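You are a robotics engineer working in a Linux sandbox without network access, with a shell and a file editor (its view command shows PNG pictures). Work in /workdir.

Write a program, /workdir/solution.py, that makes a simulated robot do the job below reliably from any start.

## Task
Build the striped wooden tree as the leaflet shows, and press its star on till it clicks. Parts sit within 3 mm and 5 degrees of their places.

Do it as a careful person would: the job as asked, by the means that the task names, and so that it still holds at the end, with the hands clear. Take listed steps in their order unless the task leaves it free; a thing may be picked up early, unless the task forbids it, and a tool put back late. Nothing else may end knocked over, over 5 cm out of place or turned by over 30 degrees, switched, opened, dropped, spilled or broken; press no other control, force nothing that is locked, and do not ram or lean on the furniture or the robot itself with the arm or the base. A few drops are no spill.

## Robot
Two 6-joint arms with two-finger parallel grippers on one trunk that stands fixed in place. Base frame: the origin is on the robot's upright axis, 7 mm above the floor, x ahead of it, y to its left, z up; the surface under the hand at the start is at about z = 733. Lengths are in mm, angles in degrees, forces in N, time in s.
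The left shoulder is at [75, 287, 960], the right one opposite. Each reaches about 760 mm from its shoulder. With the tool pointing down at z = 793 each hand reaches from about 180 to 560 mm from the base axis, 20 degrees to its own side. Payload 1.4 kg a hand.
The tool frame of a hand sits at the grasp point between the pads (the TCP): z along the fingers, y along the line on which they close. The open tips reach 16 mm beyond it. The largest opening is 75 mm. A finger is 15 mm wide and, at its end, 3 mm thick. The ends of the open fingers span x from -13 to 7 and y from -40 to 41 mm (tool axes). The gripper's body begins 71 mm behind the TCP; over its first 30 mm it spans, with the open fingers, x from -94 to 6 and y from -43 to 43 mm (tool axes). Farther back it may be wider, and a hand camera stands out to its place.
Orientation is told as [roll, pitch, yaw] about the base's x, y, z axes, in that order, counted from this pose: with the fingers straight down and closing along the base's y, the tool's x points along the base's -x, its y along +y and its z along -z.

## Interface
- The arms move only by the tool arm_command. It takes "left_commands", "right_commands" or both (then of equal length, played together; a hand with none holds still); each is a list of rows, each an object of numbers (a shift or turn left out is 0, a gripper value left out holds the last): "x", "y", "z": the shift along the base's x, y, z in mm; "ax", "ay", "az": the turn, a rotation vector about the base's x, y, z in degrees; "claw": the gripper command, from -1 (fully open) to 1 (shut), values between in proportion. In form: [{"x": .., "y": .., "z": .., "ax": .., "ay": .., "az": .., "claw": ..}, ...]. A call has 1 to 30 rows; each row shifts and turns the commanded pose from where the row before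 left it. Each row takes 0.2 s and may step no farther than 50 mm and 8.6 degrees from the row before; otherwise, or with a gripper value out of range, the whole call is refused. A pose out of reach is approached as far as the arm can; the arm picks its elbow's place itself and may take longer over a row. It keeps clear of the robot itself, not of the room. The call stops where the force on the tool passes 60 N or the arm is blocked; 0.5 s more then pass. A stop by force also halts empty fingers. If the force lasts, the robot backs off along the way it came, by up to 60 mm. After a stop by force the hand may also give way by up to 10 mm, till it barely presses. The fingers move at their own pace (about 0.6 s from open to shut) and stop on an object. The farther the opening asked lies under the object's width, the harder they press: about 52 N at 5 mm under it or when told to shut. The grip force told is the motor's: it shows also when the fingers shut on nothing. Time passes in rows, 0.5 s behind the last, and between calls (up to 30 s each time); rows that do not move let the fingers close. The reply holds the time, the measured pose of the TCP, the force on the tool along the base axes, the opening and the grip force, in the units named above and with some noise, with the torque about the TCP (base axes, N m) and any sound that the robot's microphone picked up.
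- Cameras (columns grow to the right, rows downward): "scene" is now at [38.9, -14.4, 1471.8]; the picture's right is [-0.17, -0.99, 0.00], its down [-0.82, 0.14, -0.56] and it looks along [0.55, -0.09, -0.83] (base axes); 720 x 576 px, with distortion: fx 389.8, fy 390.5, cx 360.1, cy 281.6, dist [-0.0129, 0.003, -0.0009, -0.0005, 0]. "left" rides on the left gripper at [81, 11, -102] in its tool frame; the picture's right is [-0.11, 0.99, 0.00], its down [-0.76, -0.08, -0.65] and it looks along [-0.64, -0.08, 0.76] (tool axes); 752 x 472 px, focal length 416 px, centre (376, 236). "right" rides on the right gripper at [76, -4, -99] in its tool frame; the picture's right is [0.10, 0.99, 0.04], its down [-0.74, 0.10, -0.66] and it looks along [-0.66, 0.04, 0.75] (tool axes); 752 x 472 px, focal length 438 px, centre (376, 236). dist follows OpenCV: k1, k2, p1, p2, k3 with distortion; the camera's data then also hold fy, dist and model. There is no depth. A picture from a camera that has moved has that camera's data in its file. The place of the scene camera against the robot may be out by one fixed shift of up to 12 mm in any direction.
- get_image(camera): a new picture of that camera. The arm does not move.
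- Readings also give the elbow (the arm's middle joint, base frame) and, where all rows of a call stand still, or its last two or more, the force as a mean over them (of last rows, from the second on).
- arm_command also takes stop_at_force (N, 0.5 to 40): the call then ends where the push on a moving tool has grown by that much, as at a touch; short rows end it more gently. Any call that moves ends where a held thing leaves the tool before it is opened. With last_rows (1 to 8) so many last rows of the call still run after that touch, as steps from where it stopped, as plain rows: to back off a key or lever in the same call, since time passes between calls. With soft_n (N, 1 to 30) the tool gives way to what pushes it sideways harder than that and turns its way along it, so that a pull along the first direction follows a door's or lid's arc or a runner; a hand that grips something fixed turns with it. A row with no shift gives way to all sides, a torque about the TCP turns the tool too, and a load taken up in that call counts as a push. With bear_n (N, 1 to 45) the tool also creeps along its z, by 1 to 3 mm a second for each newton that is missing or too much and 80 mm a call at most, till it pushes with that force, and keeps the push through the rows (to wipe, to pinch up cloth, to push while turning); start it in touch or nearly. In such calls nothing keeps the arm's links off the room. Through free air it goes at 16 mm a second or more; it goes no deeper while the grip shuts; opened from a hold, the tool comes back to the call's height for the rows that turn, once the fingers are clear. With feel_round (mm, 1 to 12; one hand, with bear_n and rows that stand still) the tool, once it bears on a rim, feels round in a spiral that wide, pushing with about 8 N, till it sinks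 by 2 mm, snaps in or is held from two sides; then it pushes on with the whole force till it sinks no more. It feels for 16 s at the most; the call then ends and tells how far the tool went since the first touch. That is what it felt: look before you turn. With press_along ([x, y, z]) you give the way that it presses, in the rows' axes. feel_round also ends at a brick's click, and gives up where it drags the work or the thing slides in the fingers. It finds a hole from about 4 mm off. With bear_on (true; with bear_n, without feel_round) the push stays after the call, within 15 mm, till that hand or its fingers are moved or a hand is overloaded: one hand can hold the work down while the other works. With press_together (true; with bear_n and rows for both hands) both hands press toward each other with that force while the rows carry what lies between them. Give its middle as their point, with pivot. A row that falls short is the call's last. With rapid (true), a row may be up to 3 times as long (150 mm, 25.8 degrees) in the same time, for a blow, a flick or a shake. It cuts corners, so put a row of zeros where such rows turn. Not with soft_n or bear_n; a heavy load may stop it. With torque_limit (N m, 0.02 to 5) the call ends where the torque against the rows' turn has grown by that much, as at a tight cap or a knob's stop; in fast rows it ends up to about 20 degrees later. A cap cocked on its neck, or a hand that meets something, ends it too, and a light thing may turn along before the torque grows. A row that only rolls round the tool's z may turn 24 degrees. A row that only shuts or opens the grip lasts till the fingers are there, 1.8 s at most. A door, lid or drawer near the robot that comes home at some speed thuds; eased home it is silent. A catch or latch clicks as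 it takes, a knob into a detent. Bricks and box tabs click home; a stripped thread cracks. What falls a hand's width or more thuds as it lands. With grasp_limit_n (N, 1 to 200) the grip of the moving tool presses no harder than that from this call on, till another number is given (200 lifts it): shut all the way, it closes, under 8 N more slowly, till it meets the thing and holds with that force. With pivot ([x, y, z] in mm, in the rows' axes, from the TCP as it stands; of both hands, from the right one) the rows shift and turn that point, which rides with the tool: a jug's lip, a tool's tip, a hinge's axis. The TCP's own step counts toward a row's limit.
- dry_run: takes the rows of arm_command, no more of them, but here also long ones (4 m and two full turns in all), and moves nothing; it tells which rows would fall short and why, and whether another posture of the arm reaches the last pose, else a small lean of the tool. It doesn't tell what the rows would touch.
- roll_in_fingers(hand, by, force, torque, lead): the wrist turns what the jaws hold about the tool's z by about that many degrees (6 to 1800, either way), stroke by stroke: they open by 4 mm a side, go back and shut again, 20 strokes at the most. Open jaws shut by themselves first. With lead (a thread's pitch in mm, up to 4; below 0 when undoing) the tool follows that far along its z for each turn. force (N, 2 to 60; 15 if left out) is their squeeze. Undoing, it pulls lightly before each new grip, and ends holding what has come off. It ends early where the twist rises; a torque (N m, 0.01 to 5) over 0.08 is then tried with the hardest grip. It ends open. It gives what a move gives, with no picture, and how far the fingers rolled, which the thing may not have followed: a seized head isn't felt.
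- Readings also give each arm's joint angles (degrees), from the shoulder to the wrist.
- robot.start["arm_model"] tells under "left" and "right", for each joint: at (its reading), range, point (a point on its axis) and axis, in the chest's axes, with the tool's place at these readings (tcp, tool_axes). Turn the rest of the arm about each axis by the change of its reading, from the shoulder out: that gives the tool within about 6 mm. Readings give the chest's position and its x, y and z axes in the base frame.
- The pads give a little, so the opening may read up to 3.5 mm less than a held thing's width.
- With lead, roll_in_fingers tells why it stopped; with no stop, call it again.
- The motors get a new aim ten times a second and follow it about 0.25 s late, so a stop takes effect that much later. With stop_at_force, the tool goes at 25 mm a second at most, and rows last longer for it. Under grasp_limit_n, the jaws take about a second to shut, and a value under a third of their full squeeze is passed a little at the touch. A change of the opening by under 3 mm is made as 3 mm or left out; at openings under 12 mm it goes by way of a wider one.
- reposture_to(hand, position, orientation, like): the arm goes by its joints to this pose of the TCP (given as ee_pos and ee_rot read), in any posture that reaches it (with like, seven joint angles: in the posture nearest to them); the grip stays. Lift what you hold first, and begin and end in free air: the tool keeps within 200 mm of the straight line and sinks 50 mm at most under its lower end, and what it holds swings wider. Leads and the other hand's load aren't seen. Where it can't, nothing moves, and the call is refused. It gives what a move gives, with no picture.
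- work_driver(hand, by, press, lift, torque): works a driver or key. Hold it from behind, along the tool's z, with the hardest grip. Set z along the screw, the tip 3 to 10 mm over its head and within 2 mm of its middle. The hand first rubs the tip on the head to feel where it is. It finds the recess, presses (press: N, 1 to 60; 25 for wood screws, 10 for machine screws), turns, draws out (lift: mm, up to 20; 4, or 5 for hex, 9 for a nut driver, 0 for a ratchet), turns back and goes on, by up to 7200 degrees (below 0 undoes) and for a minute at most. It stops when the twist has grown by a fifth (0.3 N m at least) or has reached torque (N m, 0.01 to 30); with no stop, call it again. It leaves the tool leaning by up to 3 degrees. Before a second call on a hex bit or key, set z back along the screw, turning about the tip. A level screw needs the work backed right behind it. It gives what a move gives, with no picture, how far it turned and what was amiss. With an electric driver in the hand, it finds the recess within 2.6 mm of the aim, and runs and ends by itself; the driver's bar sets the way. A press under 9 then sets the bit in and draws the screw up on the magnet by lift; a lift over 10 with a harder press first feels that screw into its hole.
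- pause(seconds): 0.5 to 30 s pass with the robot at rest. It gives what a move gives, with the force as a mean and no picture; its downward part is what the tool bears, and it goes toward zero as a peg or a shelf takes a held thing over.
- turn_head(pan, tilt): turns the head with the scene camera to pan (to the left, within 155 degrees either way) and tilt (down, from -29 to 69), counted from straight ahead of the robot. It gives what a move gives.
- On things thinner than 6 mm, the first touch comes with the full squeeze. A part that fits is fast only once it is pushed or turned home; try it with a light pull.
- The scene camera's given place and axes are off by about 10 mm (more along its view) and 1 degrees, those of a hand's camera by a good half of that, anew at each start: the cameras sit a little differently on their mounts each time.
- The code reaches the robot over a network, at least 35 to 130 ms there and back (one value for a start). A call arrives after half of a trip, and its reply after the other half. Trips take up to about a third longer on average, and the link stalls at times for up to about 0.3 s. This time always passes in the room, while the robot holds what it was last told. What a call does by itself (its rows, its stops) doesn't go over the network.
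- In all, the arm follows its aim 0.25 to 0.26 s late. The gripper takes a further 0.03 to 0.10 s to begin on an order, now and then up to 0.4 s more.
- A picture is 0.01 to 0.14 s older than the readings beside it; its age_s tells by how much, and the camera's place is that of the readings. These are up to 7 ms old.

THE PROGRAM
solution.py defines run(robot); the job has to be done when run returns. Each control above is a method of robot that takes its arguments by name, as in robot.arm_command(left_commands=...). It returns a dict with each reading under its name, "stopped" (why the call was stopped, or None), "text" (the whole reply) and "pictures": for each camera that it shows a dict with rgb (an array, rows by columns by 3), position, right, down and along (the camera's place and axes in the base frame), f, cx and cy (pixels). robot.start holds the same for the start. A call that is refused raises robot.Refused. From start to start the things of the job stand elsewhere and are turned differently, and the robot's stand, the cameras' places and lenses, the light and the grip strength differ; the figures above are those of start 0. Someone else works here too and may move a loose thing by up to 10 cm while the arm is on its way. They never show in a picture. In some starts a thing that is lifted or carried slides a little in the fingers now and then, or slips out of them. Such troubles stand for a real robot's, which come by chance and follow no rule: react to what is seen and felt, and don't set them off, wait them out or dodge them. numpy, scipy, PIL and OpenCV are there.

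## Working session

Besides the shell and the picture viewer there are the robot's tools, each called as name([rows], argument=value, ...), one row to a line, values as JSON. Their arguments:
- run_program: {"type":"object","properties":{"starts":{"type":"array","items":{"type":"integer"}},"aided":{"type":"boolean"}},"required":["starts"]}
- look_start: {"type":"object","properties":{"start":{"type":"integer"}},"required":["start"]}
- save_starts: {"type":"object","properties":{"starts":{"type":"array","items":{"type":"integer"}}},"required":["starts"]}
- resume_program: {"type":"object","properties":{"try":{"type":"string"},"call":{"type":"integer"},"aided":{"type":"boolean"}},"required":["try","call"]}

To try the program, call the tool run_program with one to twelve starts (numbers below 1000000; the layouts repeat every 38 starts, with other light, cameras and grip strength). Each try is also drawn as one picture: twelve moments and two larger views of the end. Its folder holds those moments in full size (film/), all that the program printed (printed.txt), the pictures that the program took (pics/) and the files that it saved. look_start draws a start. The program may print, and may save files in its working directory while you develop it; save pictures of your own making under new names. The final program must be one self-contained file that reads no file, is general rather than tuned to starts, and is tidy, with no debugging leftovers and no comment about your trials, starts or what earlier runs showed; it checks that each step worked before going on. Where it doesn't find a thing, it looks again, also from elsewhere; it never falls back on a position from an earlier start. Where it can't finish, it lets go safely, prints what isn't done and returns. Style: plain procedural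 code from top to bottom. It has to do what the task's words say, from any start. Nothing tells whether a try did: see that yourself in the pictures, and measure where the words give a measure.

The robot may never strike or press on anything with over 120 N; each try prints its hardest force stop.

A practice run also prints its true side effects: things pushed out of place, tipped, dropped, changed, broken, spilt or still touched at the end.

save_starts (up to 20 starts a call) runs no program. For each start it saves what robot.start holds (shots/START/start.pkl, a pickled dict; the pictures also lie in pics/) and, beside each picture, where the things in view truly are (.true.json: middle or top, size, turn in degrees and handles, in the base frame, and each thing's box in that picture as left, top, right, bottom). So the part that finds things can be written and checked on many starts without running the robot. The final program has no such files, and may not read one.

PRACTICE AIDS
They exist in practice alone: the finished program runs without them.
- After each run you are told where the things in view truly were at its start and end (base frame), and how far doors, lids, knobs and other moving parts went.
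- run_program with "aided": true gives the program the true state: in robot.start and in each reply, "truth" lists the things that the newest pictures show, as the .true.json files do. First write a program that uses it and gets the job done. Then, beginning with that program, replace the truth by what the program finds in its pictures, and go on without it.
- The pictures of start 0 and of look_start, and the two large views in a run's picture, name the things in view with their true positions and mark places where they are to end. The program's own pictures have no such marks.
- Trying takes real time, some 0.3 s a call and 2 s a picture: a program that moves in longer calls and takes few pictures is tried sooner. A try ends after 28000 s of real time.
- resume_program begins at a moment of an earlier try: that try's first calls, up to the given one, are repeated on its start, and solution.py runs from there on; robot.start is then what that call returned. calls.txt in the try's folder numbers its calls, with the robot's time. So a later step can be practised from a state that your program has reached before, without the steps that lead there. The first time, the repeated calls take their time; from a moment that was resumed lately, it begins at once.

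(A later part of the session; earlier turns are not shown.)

```bash
cd /workdir && cat src/a_geom.py src/b_shapes.py src/c_arm.py src/d_filter.py
```

```text
"""Builds the striped wooden tree: trunk, eight slats from the longest up, then the star.

Lengths are in mm, angles in degrees. A pose is a 4 x 4 matrix in the base frame.
A part's own frame has x along its length, z along its hole, and its origin under the hole.
One Kalman filter holds the poses of all parts and the errors of the arms and cameras;
every picture corrects it through the parts' edges.
"""
import contextlib
import copy
import itertools
from types import SimpleNamespace

import cv2
import numpy as np
from scipy.linalg import eigvalsh
from scipy.sparse.csgraph import dijkstra
from scipy.spatial import ConvexHull
from scipy.spatial.transform import Rotation


# ---------------------------------------------------------------- poses

X, Y, Z = 0, 1, 2


def length(vector):
    return np.linalg.norm(vector, axis=-1)


def unit(vector):
    return vector / np.maximum(length(vector), 1e-9)[..., None]


def ramp(value, zero, one):
    return np.clip((value - zero) / (one - zero), 0, 1)


def grid(*ranges):
    """All combinations of the given values, one to a row."""
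    return np.array(list(itertools.product(*ranges)), float)


def pose(place=(0, 0, 0), axes=np.eye(3)):
    result = np.eye(4)
    result[:3, :3], result[:3, 3] = axes, place
    return result


def shift(x=0.0, y=0.0, z=0.0):
    place = np.stack(np.broadcast_arrays(x, y, z), -1)
    result = np.zeros(place.shape[:-1] + (4, 4)) + np.eye(4)
    result[..., :3, 3] = place
    return result


def spin(axis, degrees):
    angle, i, j = np.radians(degrees), (axis + 1) % 3, (axis + 2) % 3
    result = np.zeros(np.shape(angle) + (4, 4)) + np.eye(4)
    result[..., i, i] = result[..., j, j] = np.cos(angle)
    result[..., j, i], result[..., i, j] = np.sin(angle), -np.sin(angle)
    return result


def inverse(frame):
    return np.linalg.inv(frame)


def carried(frame, points):
    """Rows of points given in a frame (or in each of many), told in the frame's parent."""
    return points @ np.swapaxes(frame[..., :3, :3], -1, -2) + frame[..., None, :3, 3]


def turn_of(frame):
    return Rotation.from_matrix(frame[..., :3, :3]).as_rotvec(degrees=True)


def nudged(frame, step):
    """The pose shifted by step[:3] and turned by step[3:6], both in its own axes."""
    return frame @ pose(step[:3], cv2.Rodrigues(np.radians(step[3:6]))[0])


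def step_between(first, second):
    between = inverse(first) @ second
    return np.r_[between[:3, 3], turn_of(between)]


def way_between(first, second):
    """Shift and turn from one pose to another, along the base's axes."""
    return np.r_[second[:3, 3] - first[:3, 3], turn_of(second @ inverse(first))]


def twists(frame):
    """Turns small steps in a frame's own axes into steps about the base's origin."""
    result = np.zeros((6, 6))
    result[:3, :3] = result[3:, 3:] = frame[:3, :3]
    result[:3, 3:] = np.radians(np.cross(frame[:3, 3], frame[:3, :3].T).T)
    return result


def yaw_of(frame):
    return np.degrees(np.arctan2(frame[..., 1, 0], frame[..., 0, 0]))


def tilt_of(frame):
    return np.degrees(np.arccos(np.clip(frame[..., 2, 2], -1, 1)))


# ---------------------------------------------------------------- the kit, at scale 1

SLATS = ["green", "red", "teal", "orange", "cream", "purple", "blue", "pink"]
ORDER = ["trunk"] + SLATS + ["star"]
PARTS = ["foot"] + ORDER
WIDTH, SLAT_HEIGHT, TRUNK_HEIGHT, PLATE_HEIGHT, POST_TOP = 23.45, 17.3, 25.2, 21.5, 201.8
STAR_MIDDLE, STAR_THICKNESS = 37.4, 13.6
WOOD_WEIGHT = 8e-6  # N for each cubic mm
BOARD_HALF = np.array([151.0, 390.0])

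# Hue, how far it may differ from kit to kit, and saturation, all against the board's grey.
COLOURS = {"foot": (24, 24, 0.45), "trunk": (19, 24, 0.42), "green": (127, 32, 0.38), "red": (2, 28, 1.05),
           "teal": (183, 20, 0.62), "orange": (28, 23, 1.1), "cream": (32, 32, 0.17), "purple": (276, 24, 0.49),
           "blue": (222, 20, 0.66), "pink": (334, 22, 0.64), "star": (49, 15, 1.05)}


def ring(long, wide, z):
    return np.array([[1, -1, 0], [1, 1, 0], [-1, 1, 0], [-1, -1, 0]]) * [long / 2, wide / 2, 0] + [0, 0, z]


def loft(rings):
    """Edges (two ends, two face normals) of a body through rings that run anticlockwise about its axis."""
    axis = unit(rings[-1].mean(0) - rings[0].mean(0))
    count = len(rings[0])
    sides = [unit(np.cross(np.roll(a, -1, 0) - a, b - a)) for a, b in zip(rings, rings[1:])]
    layers = [np.tile(-axis, (count, 1))] + sides + [np.tile(axis, (count, 1))]
    edges = []
    for k, points in enumerate(rings):
        for i in range(count):
            edges.append([points[i], points[(i + 1) % count], layers[k][i], layers[k + 1][i]])
            if k < len(sides):
                edges.append([points[i], rings[k + 1][i], sides[k][i - 1], sides[k][i]])
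    return edges


def shape_of(edges, rounding, bodies):
    corners = np.vstack(bodies)
    return SimpleNamespace(
        edges=np.array(edges), rounding=np.broadcast_to(rounding, len(edges)), bodies=bodies,
        planes=[np.unique(ConvexHull(body).equations.round(5), axis=0) for body in bodies],
        corners=corners, size=np.ptp(corners, axis=0),
        weight=WOOD_WEIGHT * sum(ConvexHull(body).volume for body in bodies))


def block_shape(bottom, top, height):
    rings = [ring(bottom, WIDTH, 0), ring(top, WIDTH, height)]
    edges = loft(rings)
    for z, normal in ((0, (0, 0, -1)), (height, (0, 0, 1))):
        hole = ring(14.3, 7.4, z)
        edges += [[a, b, normal, normal] for a, b in zip(hole, np.roll(hole, -1, 0))]
    return shape_of(edges, 0.5, [np.vstack(rings)])


def foot_shape():
    plate = [ring(127.3, 88, 0), ring(127.3, 88, PLATE_HEIGHT)]
    post = [ring(13.5, 6.6, PLATE_HEIGHT), ring(13.5, 6.6, POST_TOP - 2.5), ring(9.5, 2.2, POST_TOP)]
    return shape_of(loft(plate) + loft(post), [2.2] * 12 + [0.4] * 20, [np.vstack(plate), np.vstack(post)])


def star_shape():
    angle, radius = np.radians(36 * np.arange(10)), np.tile([28.2, 12.6], 5)
    faces = [np.c_[radius * np.sin(angle), np.full(10, y), STAR_MIDDLE + radius * np.cos(angle)]
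             for y in (-STAR_THICKNESS / 2, STAR_THICKNESS / 2)]
    socket = [ring(19.6, 15.6, 0), ring(19.6, 15.6, 11)]
    neck = [ring(12, 13, 11), ring(12, 13, STAR_MIDDLE)]
    rays = [np.vstack([np.vstack([face[[i - 1, i, i + 1]], face.mean(0)]) for face in faces])
            for i in range(0, 10, 2)]
    edges = [edge for edge in loft(faces) if not any(abs(x) < 1 and z < STAR_MIDDLE for x, _, z in edge[:2])]
    return shape_of(edges + loft(socket), 0.4, rays + [np.vstack(socket), np.vstack(neck)])


SHAPES = {"foot": foot_shape(), "trunk": block_shape(33.2, 33.2, TRUNK_HEIGHT), "star": star_shape()}
SHAPES.update({name: block_shape(168 - 17.6 * i, 150.4 - 17.6 * i, SLAT_HEIGHT) for i, name in enumerate(SLATS)})


# ---------------------------------------------------------------- the arms' geometry

HANDS = ["left", "right"]
OTHER = {"left": "right", "right": "left"}
SHOULDER = {"left": np.array([60.0, 300, 960]), "right": np.array([60.0, -300, 960])}
# For each joint: its place on the link before, its axis, its sense and its reading when unturned.
CHAIN = [((0, 0, 0), Z, 1, 0), ((20, 0, 0), Y, 1, 0), ((0, 0, 264), Y, 1, 90),
         ((245, 0, 60), Y, 1, 90), ((0, 0, -74), X, -1, 90), ((0, 0, 0), Z, -1, 0)]
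WRIST = np.array([-44, 0, -166.3])
DOWN = pose(axes=np.diag([-1.0, 1, -1]))
LOWEST, HIGHEST = np.array([-148, -88, 28, -88, 2, -118]), np.array([148, 118, 175, 88, 178, 118])
STIFFNESS = np.array([80, 80, 80, 10, 10, 10])  # N m for each radian
PLATFORM = grid((-150, 150), (-420, 420), (798, 848))
MAST = grid((-150, 45), (-55, 55), (848, 1550))
ARM_BASE = grid((-50, 65), (-80, 80), (-112, 20))
WIDEST = 75.0
# Sections of a finger, from its root to its tip: z, least x, greatest x and thickness, in tool axes.
FINGER = np.array([[-71, -94, 6, 25], [-52, -90, 6, 25], [-34, -49, 6, 16.5],
                   [-12.5, -30, 6, 7.5], [9, -11, 6, 3.7], [15.5, -6, 6, 2.5]])


def links(hand, joints):
    """The frames of the six joints and of the tool, for one posture or for many."""
    frames = [shift(*SHOULDER[hand])]
    for i, (place, axis, sense, zero) in enumerate(CHAIN):
        frames.append(frames[-1] @ pose(place) @ spin(axis, sense * (joints[..., i] - zero)))
    return frames[1:] + [frames[-1] @ pose(WRIST) @ DOWN]


def joint_twists(frames):
    return np.array([sense * twists(frame)[:, 3 + axis] for frame, (_, axis, sense, _) in zip(frames, CHAIN)]).T


def joints_for(hand, tool):
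    """The posture for a tool pose (or for many); out of reach, the elbow comes out beyond its limit."""
    wrist = tool[..., :3, 3] + tool[..., :3, :3] @ WRIST - SHOULDER[hand]
    swing = np.degrees(np.arctan2(wrist[..., Y], wrist[..., X]))
    axes = spin(Z, -swing) @ tool @ DOWN
    pitch = np.arctan2(axes[..., 0, 2], axes[..., 2, 2])
    lean = np.arcsin(np.clip(axes[..., 1, 2], -1, 1))
    roll = np.arctan2(axes[..., 1, 0], axes[..., 1, 1])
    out, up = length(wrist[..., :2]) + 74 * np.sin(pitch) - 20, wrist[..., Z] + 74 * np.cos(pitch)
    upper, lower = 264, np.hypot(245, 60)
    bend = np.arccos(np.clip((out ** 2 + up ** 2 - upper ** 2 - lower ** 2) / (2 * upper * lower), -1, 1))
    shoulder = np.arctan2(out, up) - np.arctan2(lower * np.sin(bend), upper + lower * np.cos(bend))
    elbow = bend + np.arctan2(60, 245)
    return np.degrees(np.stack(
        [np.radians(swing), shoulder, elbow, pitch - shoulder - elbow + np.pi, np.pi / 2 + lean, -roll], -1))


def joint_room(joints):
    return np.minimum(joints - LOWEST, HIGHEST - joints).min(-1)


def row_of_balls(first, last, radius, count):
    return np.c_[np.linspace(first, last, count), np.full(count, radius)]


# Balls (x, y, z, radius) that cover the arm, each set with the number of the frame that carries it.
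LINK_BALLS = [(1, row_of_balls((0, 0, 44), (0, 0, 264), 46, 6)),
              (2, row_of_balls((50, 0, 55), (245, 0, 60), 40, 6)),
              (3, row_of_balls((40, 0, -65), (0, 0, -65), 44, 2)),
              (6, row_of_balls((-44, 0, -160), (-44, 0, -110), 36, 3))]
ROUGH_HAND = np.array([[-20, 0, -25, 50], [-44, -25, -75, 60], [-44, 25, -75, 60], [25, 0, -112, 25],
                       [78, 0, -105, 38]], float)


def link_balls(frames, on_tool):
    """Middles and radii of the balls on an arm's links, and of further ones on its tool."""
    sets = LINK_BALLS + [(6, on_tool)]
    return (np.concatenate([carried(frames[i], balls[:, :3]) for i, balls in sets], -2),
            np.concatenate([balls[:, 3] for _, balls in sets]))


def hand_balls(opening, lens):
    """Small balls that cover the fingers, the gripper's body and the camera, in tool axes."""
    balls = []
    for z in np.linspace(14.5, -60, 11):
        low, high, thick = (np.interp(z, FINGER[:, 0], FINGER[:, i]) for i in (1, 2, 3))
        ys = opening / 2 + np.array([1, thick - 1])
        balls.append(grid(np.linspace(low + 1, high - 1, int((high - low) / 14) + 2), np.r_[ys, -ys], [z], [1]))
    balls.append(grid(np.linspace(-85, -3, 8), np.linspace(-33, 33, 7), [-72], [9]))
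    balls.append(grid(np.linspace(-80, -8, 4), np.linspace(-30, 30, 3), [-84], [17]))
    housing = carried(lens, np.array([[0, 0, -12.0]]))[0]
    balls += [row_of_balls((-10, 0, -115), housing, 7, 8), [[*housing, 21]]]
    return np.vstack(balls)


def hand_bodies(opening):
    """Convex pieces of the fingers and of the gripper's body, in tool axes."""
    bodies = [grid((-94, 6), (-43, 43), (-101, -71)), grid((-10, 6), (-opening / 2, 36 - opening / 2), (-71, -64))]
    for side in (-1, 1):
        sections = [grid((low, high), (side * opening / 2, side * (opening / 2 + thick)), [z])
                    for z, low, high, thick in FINGER]
        bodies += [np.vstack(pair) for pair in zip(sections, sections[1:])]
    return bodies


# ---------------------------------------------------------------- what is known, and how well

SCALE, LEVEL = 0, 1
PLAY = np.array([0.1, 0.12, 0.15, 0.25, 0.25, 0.25])


def read_pose(reply, hand):
    axes = Rotation.from_euler("xyz", reply[hand + "_ee_rot"], degrees=True).as_matrix()
    return pose(reply[hand + "_ee_pos"], axes) @ DOWN


def given_pose(shot):
    left, _, right = np.linalg.svd(np.c_[shot["right"], shot["down"], shot["along"]])
    return pose(shot["position"], left @ right)


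def new_world(robot):
    """The filter's state: the kit's scale (in percent), the board's level, the arms, cameras and parts."""
    world = SimpleNamespace(robot=robot, reply=robot.start, scale=1.0, level=745.0, board=None, peg=None,
                            head=np.eye(4), arms={}, nodes={}, greys={}, colours=dict(COLOURS),
                            missing=set(PARTS), doubted=set(), offered=None, offers=0, calibrated=False, stand=None,
                            clicked=False, setbacks=0, dice=np.random.default_rng(0))
    spread = [3.0, 10.0]

    def slots(values):
        spread.extend(values)
        return np.arange(len(spread) - 6, len(spread))

    world.nodes["scene camera"] = SimpleNamespace(parent="head", pose=np.eye(4), at=slots([10, 10, 14, 1, 1, 1]))
    for hand in HANDS:
        tool = read_pose(robot.start, hand)
        bracket = inverse(tool) @ given_pose(robot.start["pictures"][hand])
        world.arms[hand] = SimpleNamespace(
            joints=joints_for(hand, tool), aim=tool, bracket=bracket, opening=robot.start[hand + "_grip_width"],
            error=np.zeros(6), error_at=slots([0.6, 0.6, 0.9, 2.5, 2.5, 2.5]), play=np.zeros(6), play_at=slots(PLAY),
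            drag=DRAG.copy(), stick=STICK.copy(), finger_fits=0, adrift=False)
        world.nodes[hand + " camera"] = SimpleNamespace(parent=hand, pose=bracket, at=slots([4, 4, 8, 0.5, 0.5, 0.5]))
        world.nodes[hand + " stand"] = SimpleNamespace(parent=None, pose=np.eye(4), at=slots([12, 12, 8] + [0.02] * 3))
    for name in PARTS:
        world.nodes[name] = SimpleNamespace(parent=None, pose=None, at=slots([1] * 6))
    world.cov = np.diag(np.square(spread))
    for hand in HANDS:
        near_reading = np.diag([1 / 7.0 ** 2] * 3 + [0] * 4)
        absorb(world, None, hand, SimpleNamespace(frame=where(world, hand), scale=1, curvature=near_reading, gradient=0))
    return world


def located(world, name):
    """The pose of a hand, camera or part, and how it shifts and turns with each entry of the state."""
    if name in HANDS:
        arm = world.arms[name]
        frames, slope = true_links(world, name, arm.joints), located(world, name + " stand")[1]
        slope[:, arm.error_at] = slope[:, arm.play_at] = joint_twists(frames)
        return frames[-1], slope
    if name in world.nodes:
        node = world.nodes[name]
        frame, slope = located(world, node.parent)
        slope[:, node.at] = twists(frame @ node.pose)
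        return frame @ node.pose, slope
    return (world.head if name == "head" else np.eye(4)), np.zeros((6, len(world.cov)))


def true_links(world, hand, joints):
    """Where an arm's links truly are at these joint readings."""
    arm = world.arms[hand]
    return [world.nodes[hand + " stand"].pose @ frame for frame in links(hand, joints + arm.error + arm.play)]


def readings_for(world, hand, tool):
    """The joint readings at which the tool truly has this pose."""
    arm = world.arms[hand]
    return joints_for(hand, inverse(world.nodes[hand + " stand"].pose) @ tool) - arm.error - arm.play


def where(world, name):
    return located(world, name)[0]


def seen_from(world, viewer, name):
    """The pose of one thing in the frame of another, and its slope in the thing's own axes."""
    (base, base_slope), (frame, slope) = located(world, viewer), located(world, name)
    return inverse(base) @ frame, twists(inverse(frame)) @ (slope - base_slope)


def known_parts(world):
    return [name for name in PARTS if world.nodes[name].pose is not None]


def riders(world, parent):
    return [name for name in known_parts(world) if world.nodes[name].parent == parent]


def correct(world, change):
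    world.scale *= 1 + change[SCALE] / 100
    world.level += change[LEVEL]
    for arm in world.arms.values():
        arm.error, arm.play = arm.error + change[arm.error_at], arm.play + change[arm.play_at]
    for node in world.nodes.values():
        if node.pose is not None:
            node.pose = nudged(node.pose, change[node.at])


def absorb(world, viewer, name, fit):
    """Takes in a measured pose and scale, given with the curvature and gradient of their cost."""
    total = np.zeros(len(world.cov))
    for _ in range(3):
        frame, slope = seen_from(world, viewer, name)
        slope = np.vstack([slope, np.eye(len(total))[SCALE]])
        gap = np.r_[step_between(frame, fit.frame), 100 * (fit.scale / world.scale - 1)] + slope @ total
        gain = world.cov @ slope.T @ inverse(np.eye(7) + fit.curvature @ slope @ world.cov @ slope.T)
        change = gain @ (fit.curvature @ gap - fit.gradient) - total
        correct(world, change)
        total += change
    world.cov = world.cov - gain @ fit.curvature @ slope @ world.cov
    world.cov = (world.cov + world.cov.T) / 2


def restate(world, at, slope):
    """Replaces some entries of the state by a linear function of the whole."""
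    change = np.eye(len(world.cov))
    change[at] = slope
    world.cov = change @ world.cov @ change.T


def loosen(world, name, spread, axes=np.eye(4)):
    """Adds doubt about a part's pose: three shifts and three turns along the given axes."""
    own = np.kron(np.eye(2), where(world, name)[:3, :3].T @ axes[:3, :3]) * spread
    at = world.nodes[name].at
    world.cov[np.ix_(at, at)] += own @ own.T


def hand_over(world, name, parent):
    """Lets a part ride on a hand, or on nothing, from where it is now."""
    node = world.nodes[name]
    frame, slope = seen_from(world, parent, name)
    node.parent, node.pose = parent, frame
    restate(world, node.at, slope)


def assume(world, name, parent, frame, spread):
    """Forgets a part's pose and takes a new one; without a parent, its height goes with the board's."""
    node = world.nodes[name]
    node.parent, node.pose = parent, frame
    slope = np.zeros((6, len(world.cov)))
    if parent is None:
        slope[:3, LEVEL] = frame[Z, :3]
    elif parent == "foot":
        slope[Z, SCALE] = frame[Z, 3] / 100
    restate(world, node.at, slope)
    loosen(world, name, spread, where(world, parent))


def note_joints(world, hand, joints):
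    """Takes new joint readings; the farther the arm went, the less is known of its play."""
    arm = world.arms[hand]
    kept = np.exp(-length(joints - arm.joints) / 40)
    arm.joints, arm.play = joints, arm.play * kept
    world.cov[arm.play_at] *= kept
    world.cov[:, arm.play_at] *= kept
    world.cov[arm.play_at, arm.play_at] += (1 - kept ** 2) * PLAY ** 2
    world.cov[arm.error_at, arm.error_at] += (1 - kept ** 2) * (PLAY / 8) ** 2
```

```bash
cd /workdir && cat src/e_vision.py
```

```text
# ---------------------------------------------------------------- pictures

FAR = 5000.0
PALE = 0.26
# Outlines of a finger (two ends, the way outward, the number of samples), y counted from its pad.
FINGER_EDGES = [((-47.35, 1.99, -31.46), (-18.2, 0.18, 0.8), (0, -1, 0), 20),
                ((-4, 0, 15.04), (2, 0, 15), (0, -1, 1), 5),
                ((5.52, 0.64, 14.83), (5.85, 1.79, 15.06), (0, 0, 1), 3),
                ((5.85, 3.04, 13.01), (5.88, 6.38, -6), (0, 1, 0), 10),
                ((6.07, 7.43, -12.49), (6.18, 20.8, -44.89), (0, 1, 0), 24)]
RACK_EDGE = ((6, -10, -64), (6, -27, -64), (0, 0, 1), 10)


def project(shot, points):
    """Pixels of points that are given in the camera's frame."""
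    depth = np.maximum(points[..., Z], 5.0)
    x, y = points[..., X] / depth, points[..., Y] / depth
    if "dist" in shot:
        k1, k2, p1, p2, k3 = shot["dist"][:5]
        r = np.minimum(x * x + y * y, 3)
        bulge = 1 + r * (k1 + r * (k2 + r * k3))
        x, y = (x * bulge + 2 * p1 * x * y + p2 * (r + 2 * x * x),
                y * bulge + 2 * p2 * x * y + p1 * (r + 2 * y * y))
    return np.stack([shot["f"] * x + shot["cx"], shot.get("fy", shot["f"]) * y + shot["cy"]], -1)


def pixels_of(world, view, points):
    return project(view.shot, carried(inverse(where(world, view.eye)), points))


def spot_under(world, view, pixel, height):
    """The point at that height which a pixel shows."""
    ray = np.array([0, 0, 100.0])
    for _ in range(8):
        ray[:2] += (pixel - project(view.shot, ray)) * 100 / view.shot["f"]
    eye = where(world, view.eye)
    ray = eye[:3, :3] @ ray
    return eye[:3, 3] + ray * (height - eye[Z, 3]) / min(ray[Z], -1)


def values_at(image, pixels):
    """The image's values at rows of pixels, 0 outside it."""
    return cv2.remap(image, np.float32(pixels)[None], None, cv2.INTER_NEAREST)[0]


def paint(image, pixels, value):
    hull = cv2.convexHull(np.int32(np.clip(pixels, -9000, 9000).round()))
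    cv2.fillConvexPoly(image, hull, float(value))


def robot_cover(world, view):
    """For each pixel, the depth from which on the robot hides what is there."""
    to_eye = inverse(where(world, view.eye))
    bodies = [carried(to_eye, PLATFORM)] if view.camera == "scene" else []
    circle = np.c_[np.cos(np.arange(12) * np.pi / 6), np.sin(np.arange(12) * np.pi / 6)]
    for hand in HANDS:
        frames = [to_eye @ frame for frame in true_links(world, hand, world.arms[hand].joints)]
        bodies += [carried(frames[-1], body) for body in hand_bodies(world.arms[hand].opening)]
        if hand != view.camera:
            for middle, radius in zip(*link_balls(frames, ROUGH_HAND[3:] * [1, 1, 1, 0.7])):
                across = np.linalg.svd(middle[None])[2][1:]
                bodies.append(middle + radius * circle @ across)
    cover = np.full(view.image.shape[:2], FAR, np.float32)
    for body in sorted(bodies, key=lambda body: -body[:, Z].min()):
        if body[:, Z].min() > 10:
            paint(cover, project(view.shot, body), body[:, Z].min())
    cover[[0, -1]] = cover[:, [0, -1]] = 0
    return cv2.erode(cover, np.ones((7, 7)))


def board_area(world, view, margin):
    """The pixels that show the board, or the table within a margin round it (less on the leaflet's side)."""
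    deep, wide = BOARD_HALF * world.scale
    points = grid(np.linspace(-deep - margin, deep + min(margin, 45), 12),
                  np.linspace(-wide - margin, wide + margin, 24), [world.level])
    points = carried(inverse(where(world, view.eye)) @ world.board, points)
    area = np.zeros(view.cover.shape, np.uint8)
    if (points[:, Z] > 30).any():
        paint(area, project(view.shot, points[points[:, Z] > 30]), 1)
    return area > 0


def tones(image, grey):
    """Hue, saturation and brightness on a log scale, against a grey of the same camera."""
    red, green, blue = cv2.split(np.log((cv2.GaussianBlur(image, (0, 0), 0.8) + 8) / np.float32(grey + 8)))
    warm, lime = red - (green + blue) / 2, 0.866 * (green - blue)
    return np.degrees(np.arctan2(lime, warm)), np.hypot(warm, lime), np.maximum(np.maximum(red, green), blue)


def likeness(view, colour):
    """For each pixel, from 0 to 1, how well it suits a colour."""
    if colour not in view.likeness:
        hue, tolerance, vivid = colour
        hues, saturation, brightness = view.tones
        off = abs((hues - hue + 180) % 360 - 180)
        suits = ramp(off, tolerance + 4, tolerance - 4) * ramp(saturation, 0.35 * vivid, 0.6 * vivid)
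        if vivid < PALE:
            suits = np.maximum(suits, ramp(view.image.max(-1), 235, 250))
        view.likeness[colour] = np.float32(suits * ramp(saturation, 2.2 * vivid, 1.7 * vivid))
    return view.likeness[colour]


def colour_in(view, name, area):
    """The shade that a part has in an area of the picture, with a narrower tolerance."""
    hue, _, vivid = COLOURS[name]
    area = area & (likeness(view, COLOURS[name]) > 0.3)
    if area.sum() < 10:
        return COLOURS[name]
    return (hue + np.median((view.tones[0][area] - hue + 180) % 360 - 180), 8 + 3 / vivid,
            np.sqrt(vivid * np.median(view.tones[1][area])))


def find_board(world, view):
    """Fits the grey board's rectangle in a plan of the table that is made from the picture."""
    cell = 5.0
    xs, ys = np.arange(-100, 950, cell), np.arange(-750, 750, cell)
    points = grid(xs, ys, [world.level])
    pixels = np.float32(pixels_of(world, view, points)).reshape(len(xs), len(ys), 2)
    plan = cv2.remap(view.image, pixels, None, cv2.INTER_LINEAR)
    free = cv2.remap(view.cover, pixels, None, cv2.INTER_NEAREST) == FAR
    ahead = free & (abs(xs - 410) < 80)[:, None] & (abs(ys) < 200)
    if ahead.sum() < 200:
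        return False
    _, saturation, brightness = tones(plan, np.median(plan[ahead], 0))
    gain = np.float32((ramp(saturation, 0.2, 0.1) * ramp(abs(brightness + 0.1), 0.6, 0.4) - 0.5) * free)
    gain, best = cv2.GaussianBlur(gain, (0, 0), 3), 0.1
    for yaw in np.arange(-60, 60, 1.5):
        stencil = np.zeros((161, 181), np.float32)
        paint(stencil, carried(spin(Z, yaw), ring(*2 * BOARD_HALF, 0))[:, [Y, X]] / cell + [90, 80], 1)
        _, score, _, (column, row) = cv2.minMaxLoc(cv2.matchTemplate(gain, stencil / stencil.sum(), cv2.TM_CCORR))
        if score > best:
            best, world.board = score, shift(xs[row + 80], ys[column + 90]) @ spin(Z, yaw)
    return world.board is not None


def take_view(world, camera):
    """A new picture with what is needed to find parts in it; None if the board's grey is unknown."""
    shot = world.robot.get_image(camera=camera)["pictures"][camera]
    view = SimpleNamespace(camera=camera, eye=camera + " camera", shot=shot,
                           image=np.float32(shot["rgb"]), likeness={})
    if camera in HANDS:
        arm = world.arms[camera]
        note_joints(world, camera, joints_for(camera, given_pose(shot) @ inverse(arm.bracket)))
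        if arm.finger_fits < 3 and arm.opening > WIDEST - 3:
            arm.finger_fits += fit_fingers(world, view)
    else:
        world.head = given_pose(shot)
    view.cover = robot_cover(world, view)
    if world.board is None and not find_board(world, view):
        return None
    bare = board_area(world, view, -15) & (view.cover == FAR) & (outlines(world, view, known_parts(world)) == 0)
    if bare.sum() > 3000:
        world.greys[camera] = np.median(view.image[bare][::7], 0)
    if camera not in world.greys:
        return None
    view.tones = tones(view.image, world.greys[camera])
    view.ceiling = gain_ceiling(world, view)
    return view


def outlines(world, view, names):
    image = np.zeros(view.cover.shape, np.uint8)
    for name in names:
        frame = seen_from(world, view.eye, name)[0]
        for body in SHAPES[name].bodies:
            points = carried(frame, body * world.scale)
            if points[:, Z].min() > 10:
                paint(image, project(view.shot, points), 1)
    return image


# ---------------------------------------------------------------- fitting edges

def solids(name, frame, scale):
    """The planes that bound each convex piece of a part, in the camera's frame."""
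    return [(planes * [1, 1, 1, scale]) @ inverse(frame) for planes in SHAPES[name].planes]


def hidden(points, pieces):
    result = np.zeros(len(points), bool)
    for planes in pieces:
        slope = points @ planes[:, :3].T
        cut = -(planes[:, 3] + 0.15) / np.where(abs(slope) < 1e-9, 1e-9, slope)
        result |= np.where(slope < 0, cut, 0).max(1) < np.minimum(np.where(slope >= 0, cut, 1).min(1), 1)
    return result


def edge_samples(view, name, frame, scale, others):
    """Points on the visible edges of a part, with their pixels and outward normals in the picture."""
    shape = SHAPES[name]
    ends, faces = shape.edges[:, :2] * scale, shape.edges[:, 2:]
    sight = unit(ends.mean(1) - inverse(frame)[:3, 3])
    facing = -(faces * sight[:, None]).sum(-1)
    rim = facing.min(1) < 0
    outward = faces.sum(1)
    grazed = unit(np.cross(ends[:, 1] - ends[:, 0], sight))
    grazed = np.where(rim[:, None], grazed * np.sign((grazed * outward).sum(1))[:, None], unit(outward))
    corner = outward / np.maximum(1 + (faces[:, 0] * faces[:, 1]).sum(1), 0.4)[:, None]
    rounding = (grazed - corner) * shape.rounding[:, None]

    in_camera = carried(frame, ends)
    run = np.diff(project(view.shot, in_camera), axis=1)[:, 0]
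    span = length(run)
    usable = (facing.max(1) > 0) & (rim | (facing.min(1) > 0.15)) & (in_camera[..., Z].min(1) > 20) & (span > 3)
    counts = np.where(usable, np.minimum(span / 2, 1.6 * span ** 0.65), 0).astype(int)
    edge = np.repeat(np.arange(len(ends)), counts)
    share = (np.arange(len(edge)) - (np.cumsum(counts) - counts)[edge] + 0.5) / counts[edge]
    share = (1 + share * (span[edge] - 2)) / span[edge]
    points = ends[edge, 0] + share[:, None] * (ends[edge, 1] - ends[edge, 0])
    if len(points) < 8:
        return None
    in_camera = carried(frame, points)
    pixels = project(view.shot, in_camera)
    normals = unit(run[edge])[:, ::-1] * [-1, 1]
    normals *= np.sign(((project(view.shot, carried(frame, points + outward[edge])) - pixels) * normals).sum(1)
                       + 1e-9)[:, None]
    open_to_view = ~hidden(in_camera, solids(name, frame, scale) + others)
    shown = open_to_view & (values_at(view.cover, pixels) > in_camera[:, Z])
    if (shown & rim[edge]).sum() < 8:
        return None
    return SimpleNamespace(points=(points + rounding[edge])[shown] / scale, pixels=pixels[shown],
                           normals=normals[shown], rim=rim[edge][shown], share=shown[open_to_view].mean())


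def find_edges(view, own, samples, reach):
    """For each sample, the likeliest edge along its normal, and how far that can be trusted."""
    steps = np.arange(-reach - 3, reach + 3.1, 0.5)
    lines = np.float32(samples.pixels[:, None] + steps[:, None] * samples.normals[:, None])
    along = np.float32(samples.normals[:, None, ::-1] * [-1.2, 1.2])
    profile = sum(cv2.remap(view.image, lines + k * along, None, cv2.INTER_CUBIC, borderMode=cv2.BORDER_REPLICATE)
                  for k in (-1, 0, 1)) / 3
    colour = cv2.remap(own, lines, None, cv2.INTER_LINEAR)
    inside, outside = np.maximum(colour[:, :-12], colour[:, 3:-9]), np.minimum(colour[:, 12:], colour[:, 9:-3])
    suits = np.where(samples.rim[:, None], (0.15 + inside) * (1.25 - outside), np.maximum(inside, colour[:, 12:]) + 0.1)
    contrast = length(profile[:, 7:-3] - profile[:, 3:-7])
    middle = contrast[:, 1:-1]
    peaks = (middle >= contrast[:, :-2]) & (middle > contrast[:, 2:])
    score = np.sqrt(middle) * suits * np.exp(-0.7 * (steps[6:-6] / reach) ** 2) * peaks
    row, best = np.arange(len(score)), score.argmax(1)
    before, peak, after = (contrast[row, best + k] for k in range(3))
    offset = steps[6:-6][best] + 0.25 * (before - after) / np.minimum(before - 2 * peak + after, -1e-6)
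    trust = ramp(peak, 5, 25) * (score[row, best] > 0) * ramp(suits[row, best], 0.1, 0.5)
    return samples.pixels + np.where(trust > 0, offset, 0)[:, None] * samples.normals, trust


def pixel_slopes(shot, frame, points, normals):
    """How far points move along image normals with a step of their frame and with a percent of scale."""
    pixels = project(shot, carried(frame, points))
    pull = np.stack([((project(shot, carried(frame, points + 0.01 * axis)) - pixels) * normals).sum(1)
                     for axis in np.eye(3)], 1) / 0.01
    return pixels, np.c_[pull, np.radians(np.cross(points, pull)), (pull * points).sum(1) / 100]


def fit_edges(view, own, sample, frame, scale, doubt, step, reaches):
    """Moves a pose and a scale, within their doubt, till the sampled edges lie on the picture's."""
    stiffness = np.zeros((8, 8))
    stiffness[:7, :7], stiffness[7, 7] = inverse(doubt), 1 / 0.3 ** 2
    step = np.r_[step, 0]
    for reach in reaches:
        samples = sample(nudged(frame, step), scale * (1 + step[6] / 100))
        if samples is None:
            return None
        found, trust = find_edges(view, own, samples, reach)
        for tolerance in (reach / 2, reach / 3, reach / 4):
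            fit = SimpleNamespace(frame=nudged(frame, step), scale=scale * (1 + step[6] / 100), step=step[:7])
            pixels, slopes = pixel_slopes(view.shot, fit.frame, samples.points * fit.scale, samples.normals)
            slopes = np.c_[slopes, samples.rim]
            misses = ((pixels - found) * samples.normals).sum(1) + step[7] * samples.rim
            weights = trust / (1 + (misses / tolerance) ** 2) / (0.3 * reach) ** 2
            curvature, gradient = slopes.T @ (slopes * weights[:, None]), slopes.T @ (weights * misses)
            swell = step[7]
            step = step - np.linalg.solve(curvature + stiffness, gradient + stiffness @ step)
    # The last unknown is the swelling of the outline by blur; it is left free.
    leak = curvature[:7, 7] / (curvature[7, 7] + stiffness[7, 7])
    fit.curvature = curvature[:7, :7] - np.outer(leak, curvature[7, :7])
    fit.gradient = gradient[:7] - leak * (gradient[7] + stiffness[7, 7] * swell)
    fit.surprise = fit.step @ stiffness[:7, :7] @ fit.step
    met = ramp(trust, 0, 0.3) * ramp(abs(misses), 1.5, 0.8)
    normals = samples.normals[samples.rim]
    fit.support = eigvalsh(normals.T @ (normals * met[samples.rim, None]) + np.eye(2), normals.T @ normals + np.eye(2))[0]
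    fit.met, fit.share, fit.samples = met, samples.share, samples
    return fit


def merit(fit):
    """From 0 to 1, how much of the outline and of all edges a fit has met."""
    return (fit.support + fit.met.mean()) / 2 if fit else 0


def blunted(fit, floor):
    """The fit, made no surer than a floor of doubt allows."""
    softer = inverse(np.eye(7) + fit.curvature @ floor)
    fit.curvature, fit.gradient = softer @ fit.curvature, softer @ fit.gradient
    return fit


def fit_fingers(world, view):
    """Finds how a hand's camera sits on its bracket from the outline of the open fingers."""
    half = np.array([0, world.arms[view.camera].opening / 2, 0])
    rows = [np.hstack([(np.linspace(first, last, count) + half), np.tile(np.subtract(last, first), (count, 1)),
                       np.tile(outward, (count, 1))]) * np.tile([1, side, 1], 3)
            for side, edges in ((1, FINGER_EDGES), (-1, FINGER_EDGES + [RACK_EDGE]))
            for first, last, outward, count in edges]
    points, along, outward = np.split(np.vstack(rows), 3, axis=1)

    def sample(frame, _):
        pixels, ahead, beside = (project(view.shot, carried(frame, points + 0.01 * way)) for way in (0, along, outward))
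        normals = unit(ahead - pixels)[:, ::-1] * [-1, 1]
        normals *= np.sign(((beside - pixels) * normals).sum(1))[:, None]
        shown = ((pixels > 3) & (pixels + 4 < view.image.shape[1::-1])).all(1)
        return SimpleNamespace(points=points[shown], pixels=pixels[shown], normals=normals[shown],
                               rim=shown[shown], share=shown.mean())

    frame, slope = seen_from(world, view.eye, view.camera)
    on_fingers = grid([6], (-half[Y] - 5, half[Y] + 5), range(-40, -15, 2))
    dark = np.median(values_at(view.image, project(view.shot, carried(frame, on_fingers))), 0)
    _, saturation, brightness = tones(view.image, dark)
    own = np.float32(ramp(saturation, 0.2, 0.1) * ramp(brightness, 0.5, 0.25))
    floor = np.diag([0.4, 0.3, 0.4, 0.4, 0.4, 0.4, 0.01]) ** 2
    doubt = floor + np.pad(slope @ world.cov @ slope.T, (0, 1))
    for start in grid((0, -14, 14), (0, -7, 7), (0, -7, 7)):
        fit = fit_edges(view, own, sample, frame, 1.0, doubt, np.pad(start @ frame[:3, :3], (0, 4)), (24, 16, 8, 5, 3, 2))
        if fit.support > 0.7:
            break
    else:
        return False
    fit.scale = world.scale
    fit.curvature[6] = fit.curvature[:, 6] = fit.gradient[6] = 0
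    absorb(world, view.eye, view.camera, blunted(fit, floor))
    return True


# ---------------------------------------------------------------- finding and following parts

def colour_gain(world, view, name):
    """Above 0 where a pixel speaks for a part (with what rides on it), below 0 where against."""
    group = [name] + riders(world, name)
    gain = np.max([likeness(view, world.colours[member]) for member in group], 0) - np.float32(0.5)
    if world.nodes[name].parent is None:
        gain = np.minimum(gain, view.ceiling)
        gain[outlines(world, view, [other for other in known_parts(world) if other not in group]) > 0] *= 0.2
    return gain * (view.cover == FAR)


def gain_ceiling(world, view):
    """How much a pixel may speak for a loose part: less off the board, and nothing where it looks like the table."""
    on_board = board_area(world, view, -8)
    ceiling = np.where(on_board, 0.5, 0.35 * board_area(world, view, 160))
    table = board_area(world, view, 50) & ~board_area(world, view, 15) & (view.cover == FAR)
    if table.any():
        hue, vivid = np.median(view.tones[0][table]), np.median(view.tones[1][table])
        ceiling[~on_board & (abs(view.tones[0] - hue) < 8) & (abs(view.tones[1] - vivid) < 0.18)] = 0
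    return np.float32(ceiling)


def best_overlay(world, view, name, frame, gain, reach):
    """Slides a part's outline over the colour gain; gives the best score and its shift in pixels."""
    members = [(name, frame)] + [(rider, frame @ world.nodes[rider].pose) for rider in riders(world, name)]
    pieces = [project(view.shot, carried(at, body * world.scale)) for member, at in members
              for body in SHAPES[member].bodies]
    size = np.array(gain.shape[::-1])
    low = np.clip(np.vstack(pieces).min(0), -reach, size).astype(int) - 6
    high = np.clip(np.vstack(pieces).max(0), 0, size + reach).astype(int) + 7
    fine = np.zeros(3 * (high - low)[::-1], np.float32)
    for piece in pieces:
        paint(fine, 3 * (piece - low) + 1, 1)
    inner = cv2.resize(fine, None, fx=1 / 3, fy=1 / 3, interpolation=cv2.INTER_AREA)
    border = cv2.dilate(inner, np.ones((9, 9))) - inner
    stencil = 1.3 * inner / max(inner.sum(), 1) - 0.7 * border / max(border.sum(), 1)
    window = cv2.warpAffine(gain, np.c_[np.eye(2), reach - low], tuple(map(int, high - low + 2 * reach)))
    scores = cv2.matchTemplate(window, np.float32(stencil), cv2.TM_CCORR)
    away = np.linspace(-1, 1, 2 * reach + 1) ** 2
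    _, score, _, corner = cv2.minMaxLoc(scores - 0.02 * (away + away[:, None]))
    return score, np.array(corner) - reach


def fit_part(world, view, name):
    """Fits a part near where it is expected; None if too little of it would show."""
    frame, slope = seen_from(world, view.eye, name)
    to_eye = inverse(where(world, view.eye))
    others = [piece for other in known_parts(world) if other != name
              for piece in solids(other, to_eye @ where(world, other), world.scale)]

    def sample(at, scale):
        return edge_samples(view, name, at, scale, others)

    samples = sample(frame, world.scale)
    if samples is None or samples.share < 0.15:
        return None
    sight = inverse(frame)[:3, 3]
    floor = np.diag([0.15 + 0.2 * length(sight) / view.shot["f"]] * 3 + [0.25, 0.25, 0.25, 0.4]) ** 2
    floor[:3, :3] += np.outer(sight, sight) * 0.003 ** 2
    slope = np.vstack([slope, np.eye(len(world.cov))[SCALE]])
    doubt = slope @ world.cov @ slope.T + floor
    moves = pixel_slopes(view.shot, frame, samples.points, samples.normals)[1]
    blur = np.sqrt(((moves @ doubt) * moves).sum(1).max())
    if samples.share < 0.3 and blur > 12:
        return None
    reaches = (5, 3, 2) if blur < 2.5 else (4, 3, 2, 2) if view.camera == "scene" else (12, 8, 5, 3, 2)
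    own = likeness(view, world.colours[name])
    fit = fit_edges(view, own, sample, frame, world.scale, doubt, np.zeros(7), reaches)
    if blur > 2.5 and merit(fit) < 0.85:
        _, offset = best_overlay(world, view, name, frame, colour_gain(world, view, name), int(min(3 * blur, 90)))
        moves = pixel_slopes(view.shot, frame, np.tile(samples.points.mean(0), (2, 1)), np.eye(2))[1]
        step = doubt @ moves.T @ np.linalg.solve(moves @ doubt @ moves.T + 4 * np.eye(2), offset)
        fit = max(fit, fit_edges(view, own, sample, frame, world.scale, doubt, step, reaches), key=merit)
    return fit and blunted(fit, floor)


def follow(world, view, name):
    """Corrects the state by one part. True: seen as expected; False: not there; None: too little in sight to tell."""
    fit = fit_part(world, view, name)
    if fit and merit(fit) > 0.53 + fit.surprise / 110:
        absorb(world, view.eye, name, fit)
        return True
    return False if fit and fit.share > 0.5 else None


def lying(world, name, face):
    """A part at rest on one of its faces, with its middle over the origin."""
    frame = face @ shift(z=-SHAPES[name].size[Z] * world.scale / 2)
    return shift(z=world.level - carried(frame, SHAPES[name].corners * world.scale)[:, Z].min()) @ frame


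def lay(world, name, frame):
    uneven = [2, 4, 4] if name in SLATS else [0.2, 0.1, 0.1]
    assume(world, name, None, frame, [12, 12, *uneven, 8])


def faces_for(world, name):
    """The ways in which a part may lie; the first search is for upright parts alone."""
    if name == "foot" or not (world.calibrated or world.setbacks):
        return [np.eye(4)]
    return [np.eye(4), spin(X, 90)] + {"star": [], "trunk": [spin(Y, 90)]}.get(name, [spin(X, 180)])


def guesses_for(world, view, name):
    """Poses (with score and shade) at which a part's outline covers a patch that may have its colour."""
    to_eye = inverse(where(world, view.eye))
    height = world.level + {"foot": 15, "star": 30}.get(name, 10)
    zoom = view.shot["f"] / max(where(world, view.eye)[Z, 3] - height, 150)
    world.colours[name] = COLOURS[name]
    heat = cv2.GaussianBlur(np.maximum(colour_gain(world, view, name), 0), (0, 0), zoom * (24 if name == "foot" else 8))
    rows, columns = np.indices(heat.shape)
    faces, guesses = faces_for(world, name), []
    for _ in range(6):
        _, warmth, _, peak = cv2.minMaxLoc(heat)
        if warmth < 0.08:
            break
        away = np.hypot(columns - peak[0], rows - peak[1]) / zoom
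        reach = SHAPES[name].size[X] / 2 + 10
        heat[away < reach] = 0
        world.colours[name] = colour_in(view, name, away < 12)
        gain = colour_gain(world, view, name)
        spot = shift(*spot_under(world, view, np.array(peak), height)[:2])
        for face in faces:
            turns = spin(Z, np.arange(0, 360 if face[Z, Y] > 0.5 else 180, 10)) @ lying(world, name, face)
            scores, offsets = zip(*(best_overlay(world, view, name, to_eye @ spot @ turned, gain, int(zoom * reach))
                                    for turned in turns))
            for i in np.flatnonzero((scores >= np.roll(scores, 1)) & (scores > np.roll(scores, -1))):
                frame = shift(*spot_under(world, view, peak + offsets[i], height)[:2]) @ turns[i]
                guesses.append((scores[i], frame, world.colours[name]))
    guesses.sort(key=lambda guess: -guess[0])
    return [guess for guess in guesses[:3 + 2 * len(faces)] if guess[0] > max(0.25, 0.7 * guesses[0][0])]


def middle_of(world, name, frame):
    return (frame @ shift(z=SHAPES[name].size[Z] * world.scale / 2))[..., :3, 3]


def search(world, view, name):
    """Looks for a loose part anywhere on and about the board. From afar, the face it lies on stays in doubt."""
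    node, afar = world.nodes[name], view.camera == "scene"
    before = node.parent, node.pose, world.cov.copy(), world.colours[name]
    was_at = np.inf if name in world.missing else middle_of(world, name, where(world, name))
    node.parent = None
    best, choice = 0, None
    for score, frame, colour in guesses_for(world, view, name):
        world.colours[name] = colour
        lay(world, name, frame)
        fit = fit_part(world, view, name)
        score += merit(fit) + 0.04 * (tilt_of(frame) < 1)
        if fit and fit.support > 0.6 and fit.share > 0.5 and score > best:
            best, choice = score, (frame, colour, fit)
    if choice is None or (afar and length(middle_of(world, name, choice[0]) - was_at) < 5):
        node.parent, node.pose, world.cov, world.colours[name] = before
        return choice is not None
    frame, world.colours[name], fit = choice
    lay(world, name, frame)
    loosen(world, name, [50, 50, 0, 0, 0, 20])
    absorb(world, view.eye, name, fit)
    world.missing.discard(name)
    (world.doubted.add if afar and len(faces_for(world, name)) > 1 else world.doubted.discard)(name)
    return True
```

```bash
cd /workdir && cat dev/hook.py dev/mk.sh dev/log.sh dev/x_drop.py dev/raw.py; ls runs | tail -30
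```

```text
# ======== development harness (not part of the final program)
import sys, pickle, traceback, time
np.set_printoptions(precision=1, suppress=True, linewidth=200)
_W = SimpleNamespace(world=None, depth=0, calls=0, fits={}, views=[], keep=False)
class _Rec:
    def __init__(s, r): s.r = r; s.start = r.start; s.Refused = r.Refused; s.f = open('rec.pkl', 'wb'); s.put('start', {}, r.start)
    def put(s, n, k, v):
        v = dict(v); v['pictures'] = {c: {a: b for a, b in p.items() if a != 'rgb'} for c, p in (v.get('pictures') or {}).items()}
        pickle.dump((n, k, v), s.f); s.f.flush()
    def __getattr__(s, n):
        def f(**k):
            v = getattr(s.r, n)(**k); s.put(n, k, v); _W.calls += 1; return v
        return f
def _say(*a): print('%4d %5.0f' % (_W.calls, _W.world.reply['t']) + ' ' * _W.depth, *a)
def _wrap(name, after=None, enter=True):
    if name not in globals(): return
    f = globals()[name]
    def g(*a, **k):
        if enter: _say(name, *[x for x in a[1:] if isinstance(x, str)])
        _W.depth += 1
        try: r = f(*a, **k)
        finally: _W.depth -= 1
        if after: after(r, *a, **k)
        return r
    globals()[name] = g
def _nw(r, *a): _W.world = r
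_wrap('new_world', _nw, False)
def _fp(r, w, v, n, *a): _W.fits[n] = r; _W.view = v
_wrap('fit_part', _fp, False)
def _lk(v, w, c, *a):
    held = [n for h in HANDS for n in riders(w, h) if n != 'foot']
    rel = ''
    if held and 'foot' in known_parts(w):
        e = way_between(over_post(w, held[0], POST_TOP * w.scale), where(w, held[0]))
        rel = 'inhand %s' % step_between(np.eye(4), inverse(w.nodes[held[0]].pose))[:3] + (' post %s' % e if length(e[:2]) < 30 else '')
    _say('look', c, sum(map(bool, v.seen.values())), ' '.join('%s%s:%.2f/%.0f' % ('' if v.seen.get(n) else '!', n, f.support, f.surprise) for n, f in _W.fits.items() if f and (not v.seen.get(n) or n in held)), rel)
    if _W.keep and _W.keep(_W.calls):
        im = draw(w, v, _W.fits); im = im if c == 'scene' else im[::-1, ::-1].copy()
        cv2.putText(im, '%d %s' % (_W.calls, c), (5, 22), 0, .8, (0, 255, 255), 2); _W.views.append(im)
    _W.fits = {}
_wrap('look', _lk, False)
def _se(r, w, v, n, *a): _W.fits = {}; (_W.calls > 8 or not r) and _say('search', v.camera, n, r, (where(w, n)[:3, 3], round(float(yaw_of(where(w, n)))), round(float(tilt_of(where(w, n))))) if r else '')
_wrap('search', _se, False)
def _st(r, w, h, n, g, t): _say('settled', n, r, way_between(g, where(w, n)))
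_wrap('settle', _st, False)
def _sl(r, w, h, g, *a, **k): _say('slid', way_between(g, where(w, h)), 'F', w.reply[h + '_force'])
_wrap('slide', _sl, False)
def _sf(r, w, h, o, *a): o < 70 and _say('fingers', round(float(o)), w.arms[h].opening, w.reply[h + '_finger_force'])
_wrap('set_fingers', _sf, False)
def _ti(r, w, L):
    ex = [(k, v) for k, v in L.items() if not k.startswith(('left_', 'right_', 'chest', 'head', 'left joints', 'right joints')) and not k.startswith('stopped ') and k not in ('stops so far', 't', 'text', 'truth', 'pictures') and v is not None]
    if ex: _say('>>>', ex)
_wrap('take_in', _ti, False)
for _n in 'calibrate approach put_down move drag make_way thread line_up dip press_home let_go forget scan'.split(): _wrap(_n)
def _si(s, m): Exception.__init__(s, m); _say('SETBACK', m)
Setback.__init__ = _si
_run = run
def run(robot):
    out = sys.stdout; sys.stdout = open('out.txt', 'w', buffering=1)
    try: _run(_Rec(robot))
    except Exception: traceback.print_exc(file=sys.stdout)
    sys.stdout = out
    print(open('out.txt').read().splitlines()[-1][:200])
cd /workdir; cat src/*.py dev/hook.py $1 > solution.py; python -c "import solution"
grep -v '^  File\|^    [a-z~]\|^     *[~^]\|^Traceback' /workdir/runs/$1/out.txt | cut -c1-${W:-190}
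def _run(robot):
    w = new_world(robot); raise_arms(w); survey(w); calibrate(w); survey(w)
    rng = np.random.default_rng(int(abs(robot.start['left_ee_pos'][0]) * 10))
    names = [n for n in [str(rng.choice(SLATS[:4])), str(rng.choice(SLATS[4:])), 'trunk', 'star'] if n not in w.missing]
    for name in names:
        w.setbacks = 0
        plan = best_grasp(w, name, lambda h, g: abs(g[:, X, Z]) * 10, ASKEW[:1])
        if not plan: continue
        pick(w, plan); h = plan.hand; g = inverse(w.nodes[name].pose)
        roll = 68 if rng.random() < .55 or name not in SLATS else 62
        z = 42 if roll == 68 else rng.uniform(90, 170)
        P = np.array([p @ shift(z=z) @ spin(Z, way) @ spin(X, r) @ g for p in free_places(w, name) for way in (0, 180) for r in (roll, -roll)])
        J = readings_for(w, h, P); c = cramp(w, h, J, 40, 5, 30, ignored=[name]) + np.arange(len(P)) / 10
        if not np.isfinite(c.min()): put_down(w, h, name, places_for(w, name)); survey(w); continue
        go(w, h, J[c.argmin()]); let_go(w, h, name, 16); forget(w, name)
        _say('=== DROPPED', name)
        for k in range(7):
            try:
                if w.setbacks: note_losses(w)
                survey(w)
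                if any(riders(w, x) for x in HANDS): put_down(w, w.nodes[name].parent, name, places_for(w, name))
                elif name in w.missing: scan(w, name)
                elif not upright(w, name): make_way(w, name)
                else: _say('=== UPRIGHT', name, k); break
            except Setback: w.setbacks += 1
    stand_clear(w)
# usage: raw.py run calls... : raw pictures of these calls
exec(open('/workdir/dev/load.py').read())
RUN=glob.glob('/workdir/runs/'+sys.argv[1])[0]
f=open(RUN+'/rec.pkl','rb');L=[]
while True:
    try: L.append(pickle.load(f))
    except EOFError: break
pics=sorted(glob.glob(RUN+'/pics/*.png'),key=lambda p:int(os.path.basename(p).split('_')[0]))[3:]
idx=[i for i,(n,k,v) in enumerate(L) if n=='get_image']; ims=[]
for c in map(int,sys.argv[2:]):
    p=pics[idx.index(c)]; im=cv2.imread(p); im=im if 'scene' in p else im[::-1,::-1].copy()
    cv2.putText(im,str(c),(5,22),0,.8,(0,255,255),2); ims.append(im)
sheet(ims,2 if len(ims)==4 else min(3,len(ims)),'/workdir/dev/a.png',float(os.environ.get('S',.6)))
018_start14
018_start31
021_start14
021_start20
021_start6
022_start0
022_start10
022_start14
022_start18
022_start20
022_start3
022_start32
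022_start4
022_start6
022_start8
023_start6
024_start11
024_start13
024_start19
024_start22
024_start3
024_start5
024_start7
024_start9
025_start13
025_start22
025_start3
025_start5
025_start7
025_start9
```

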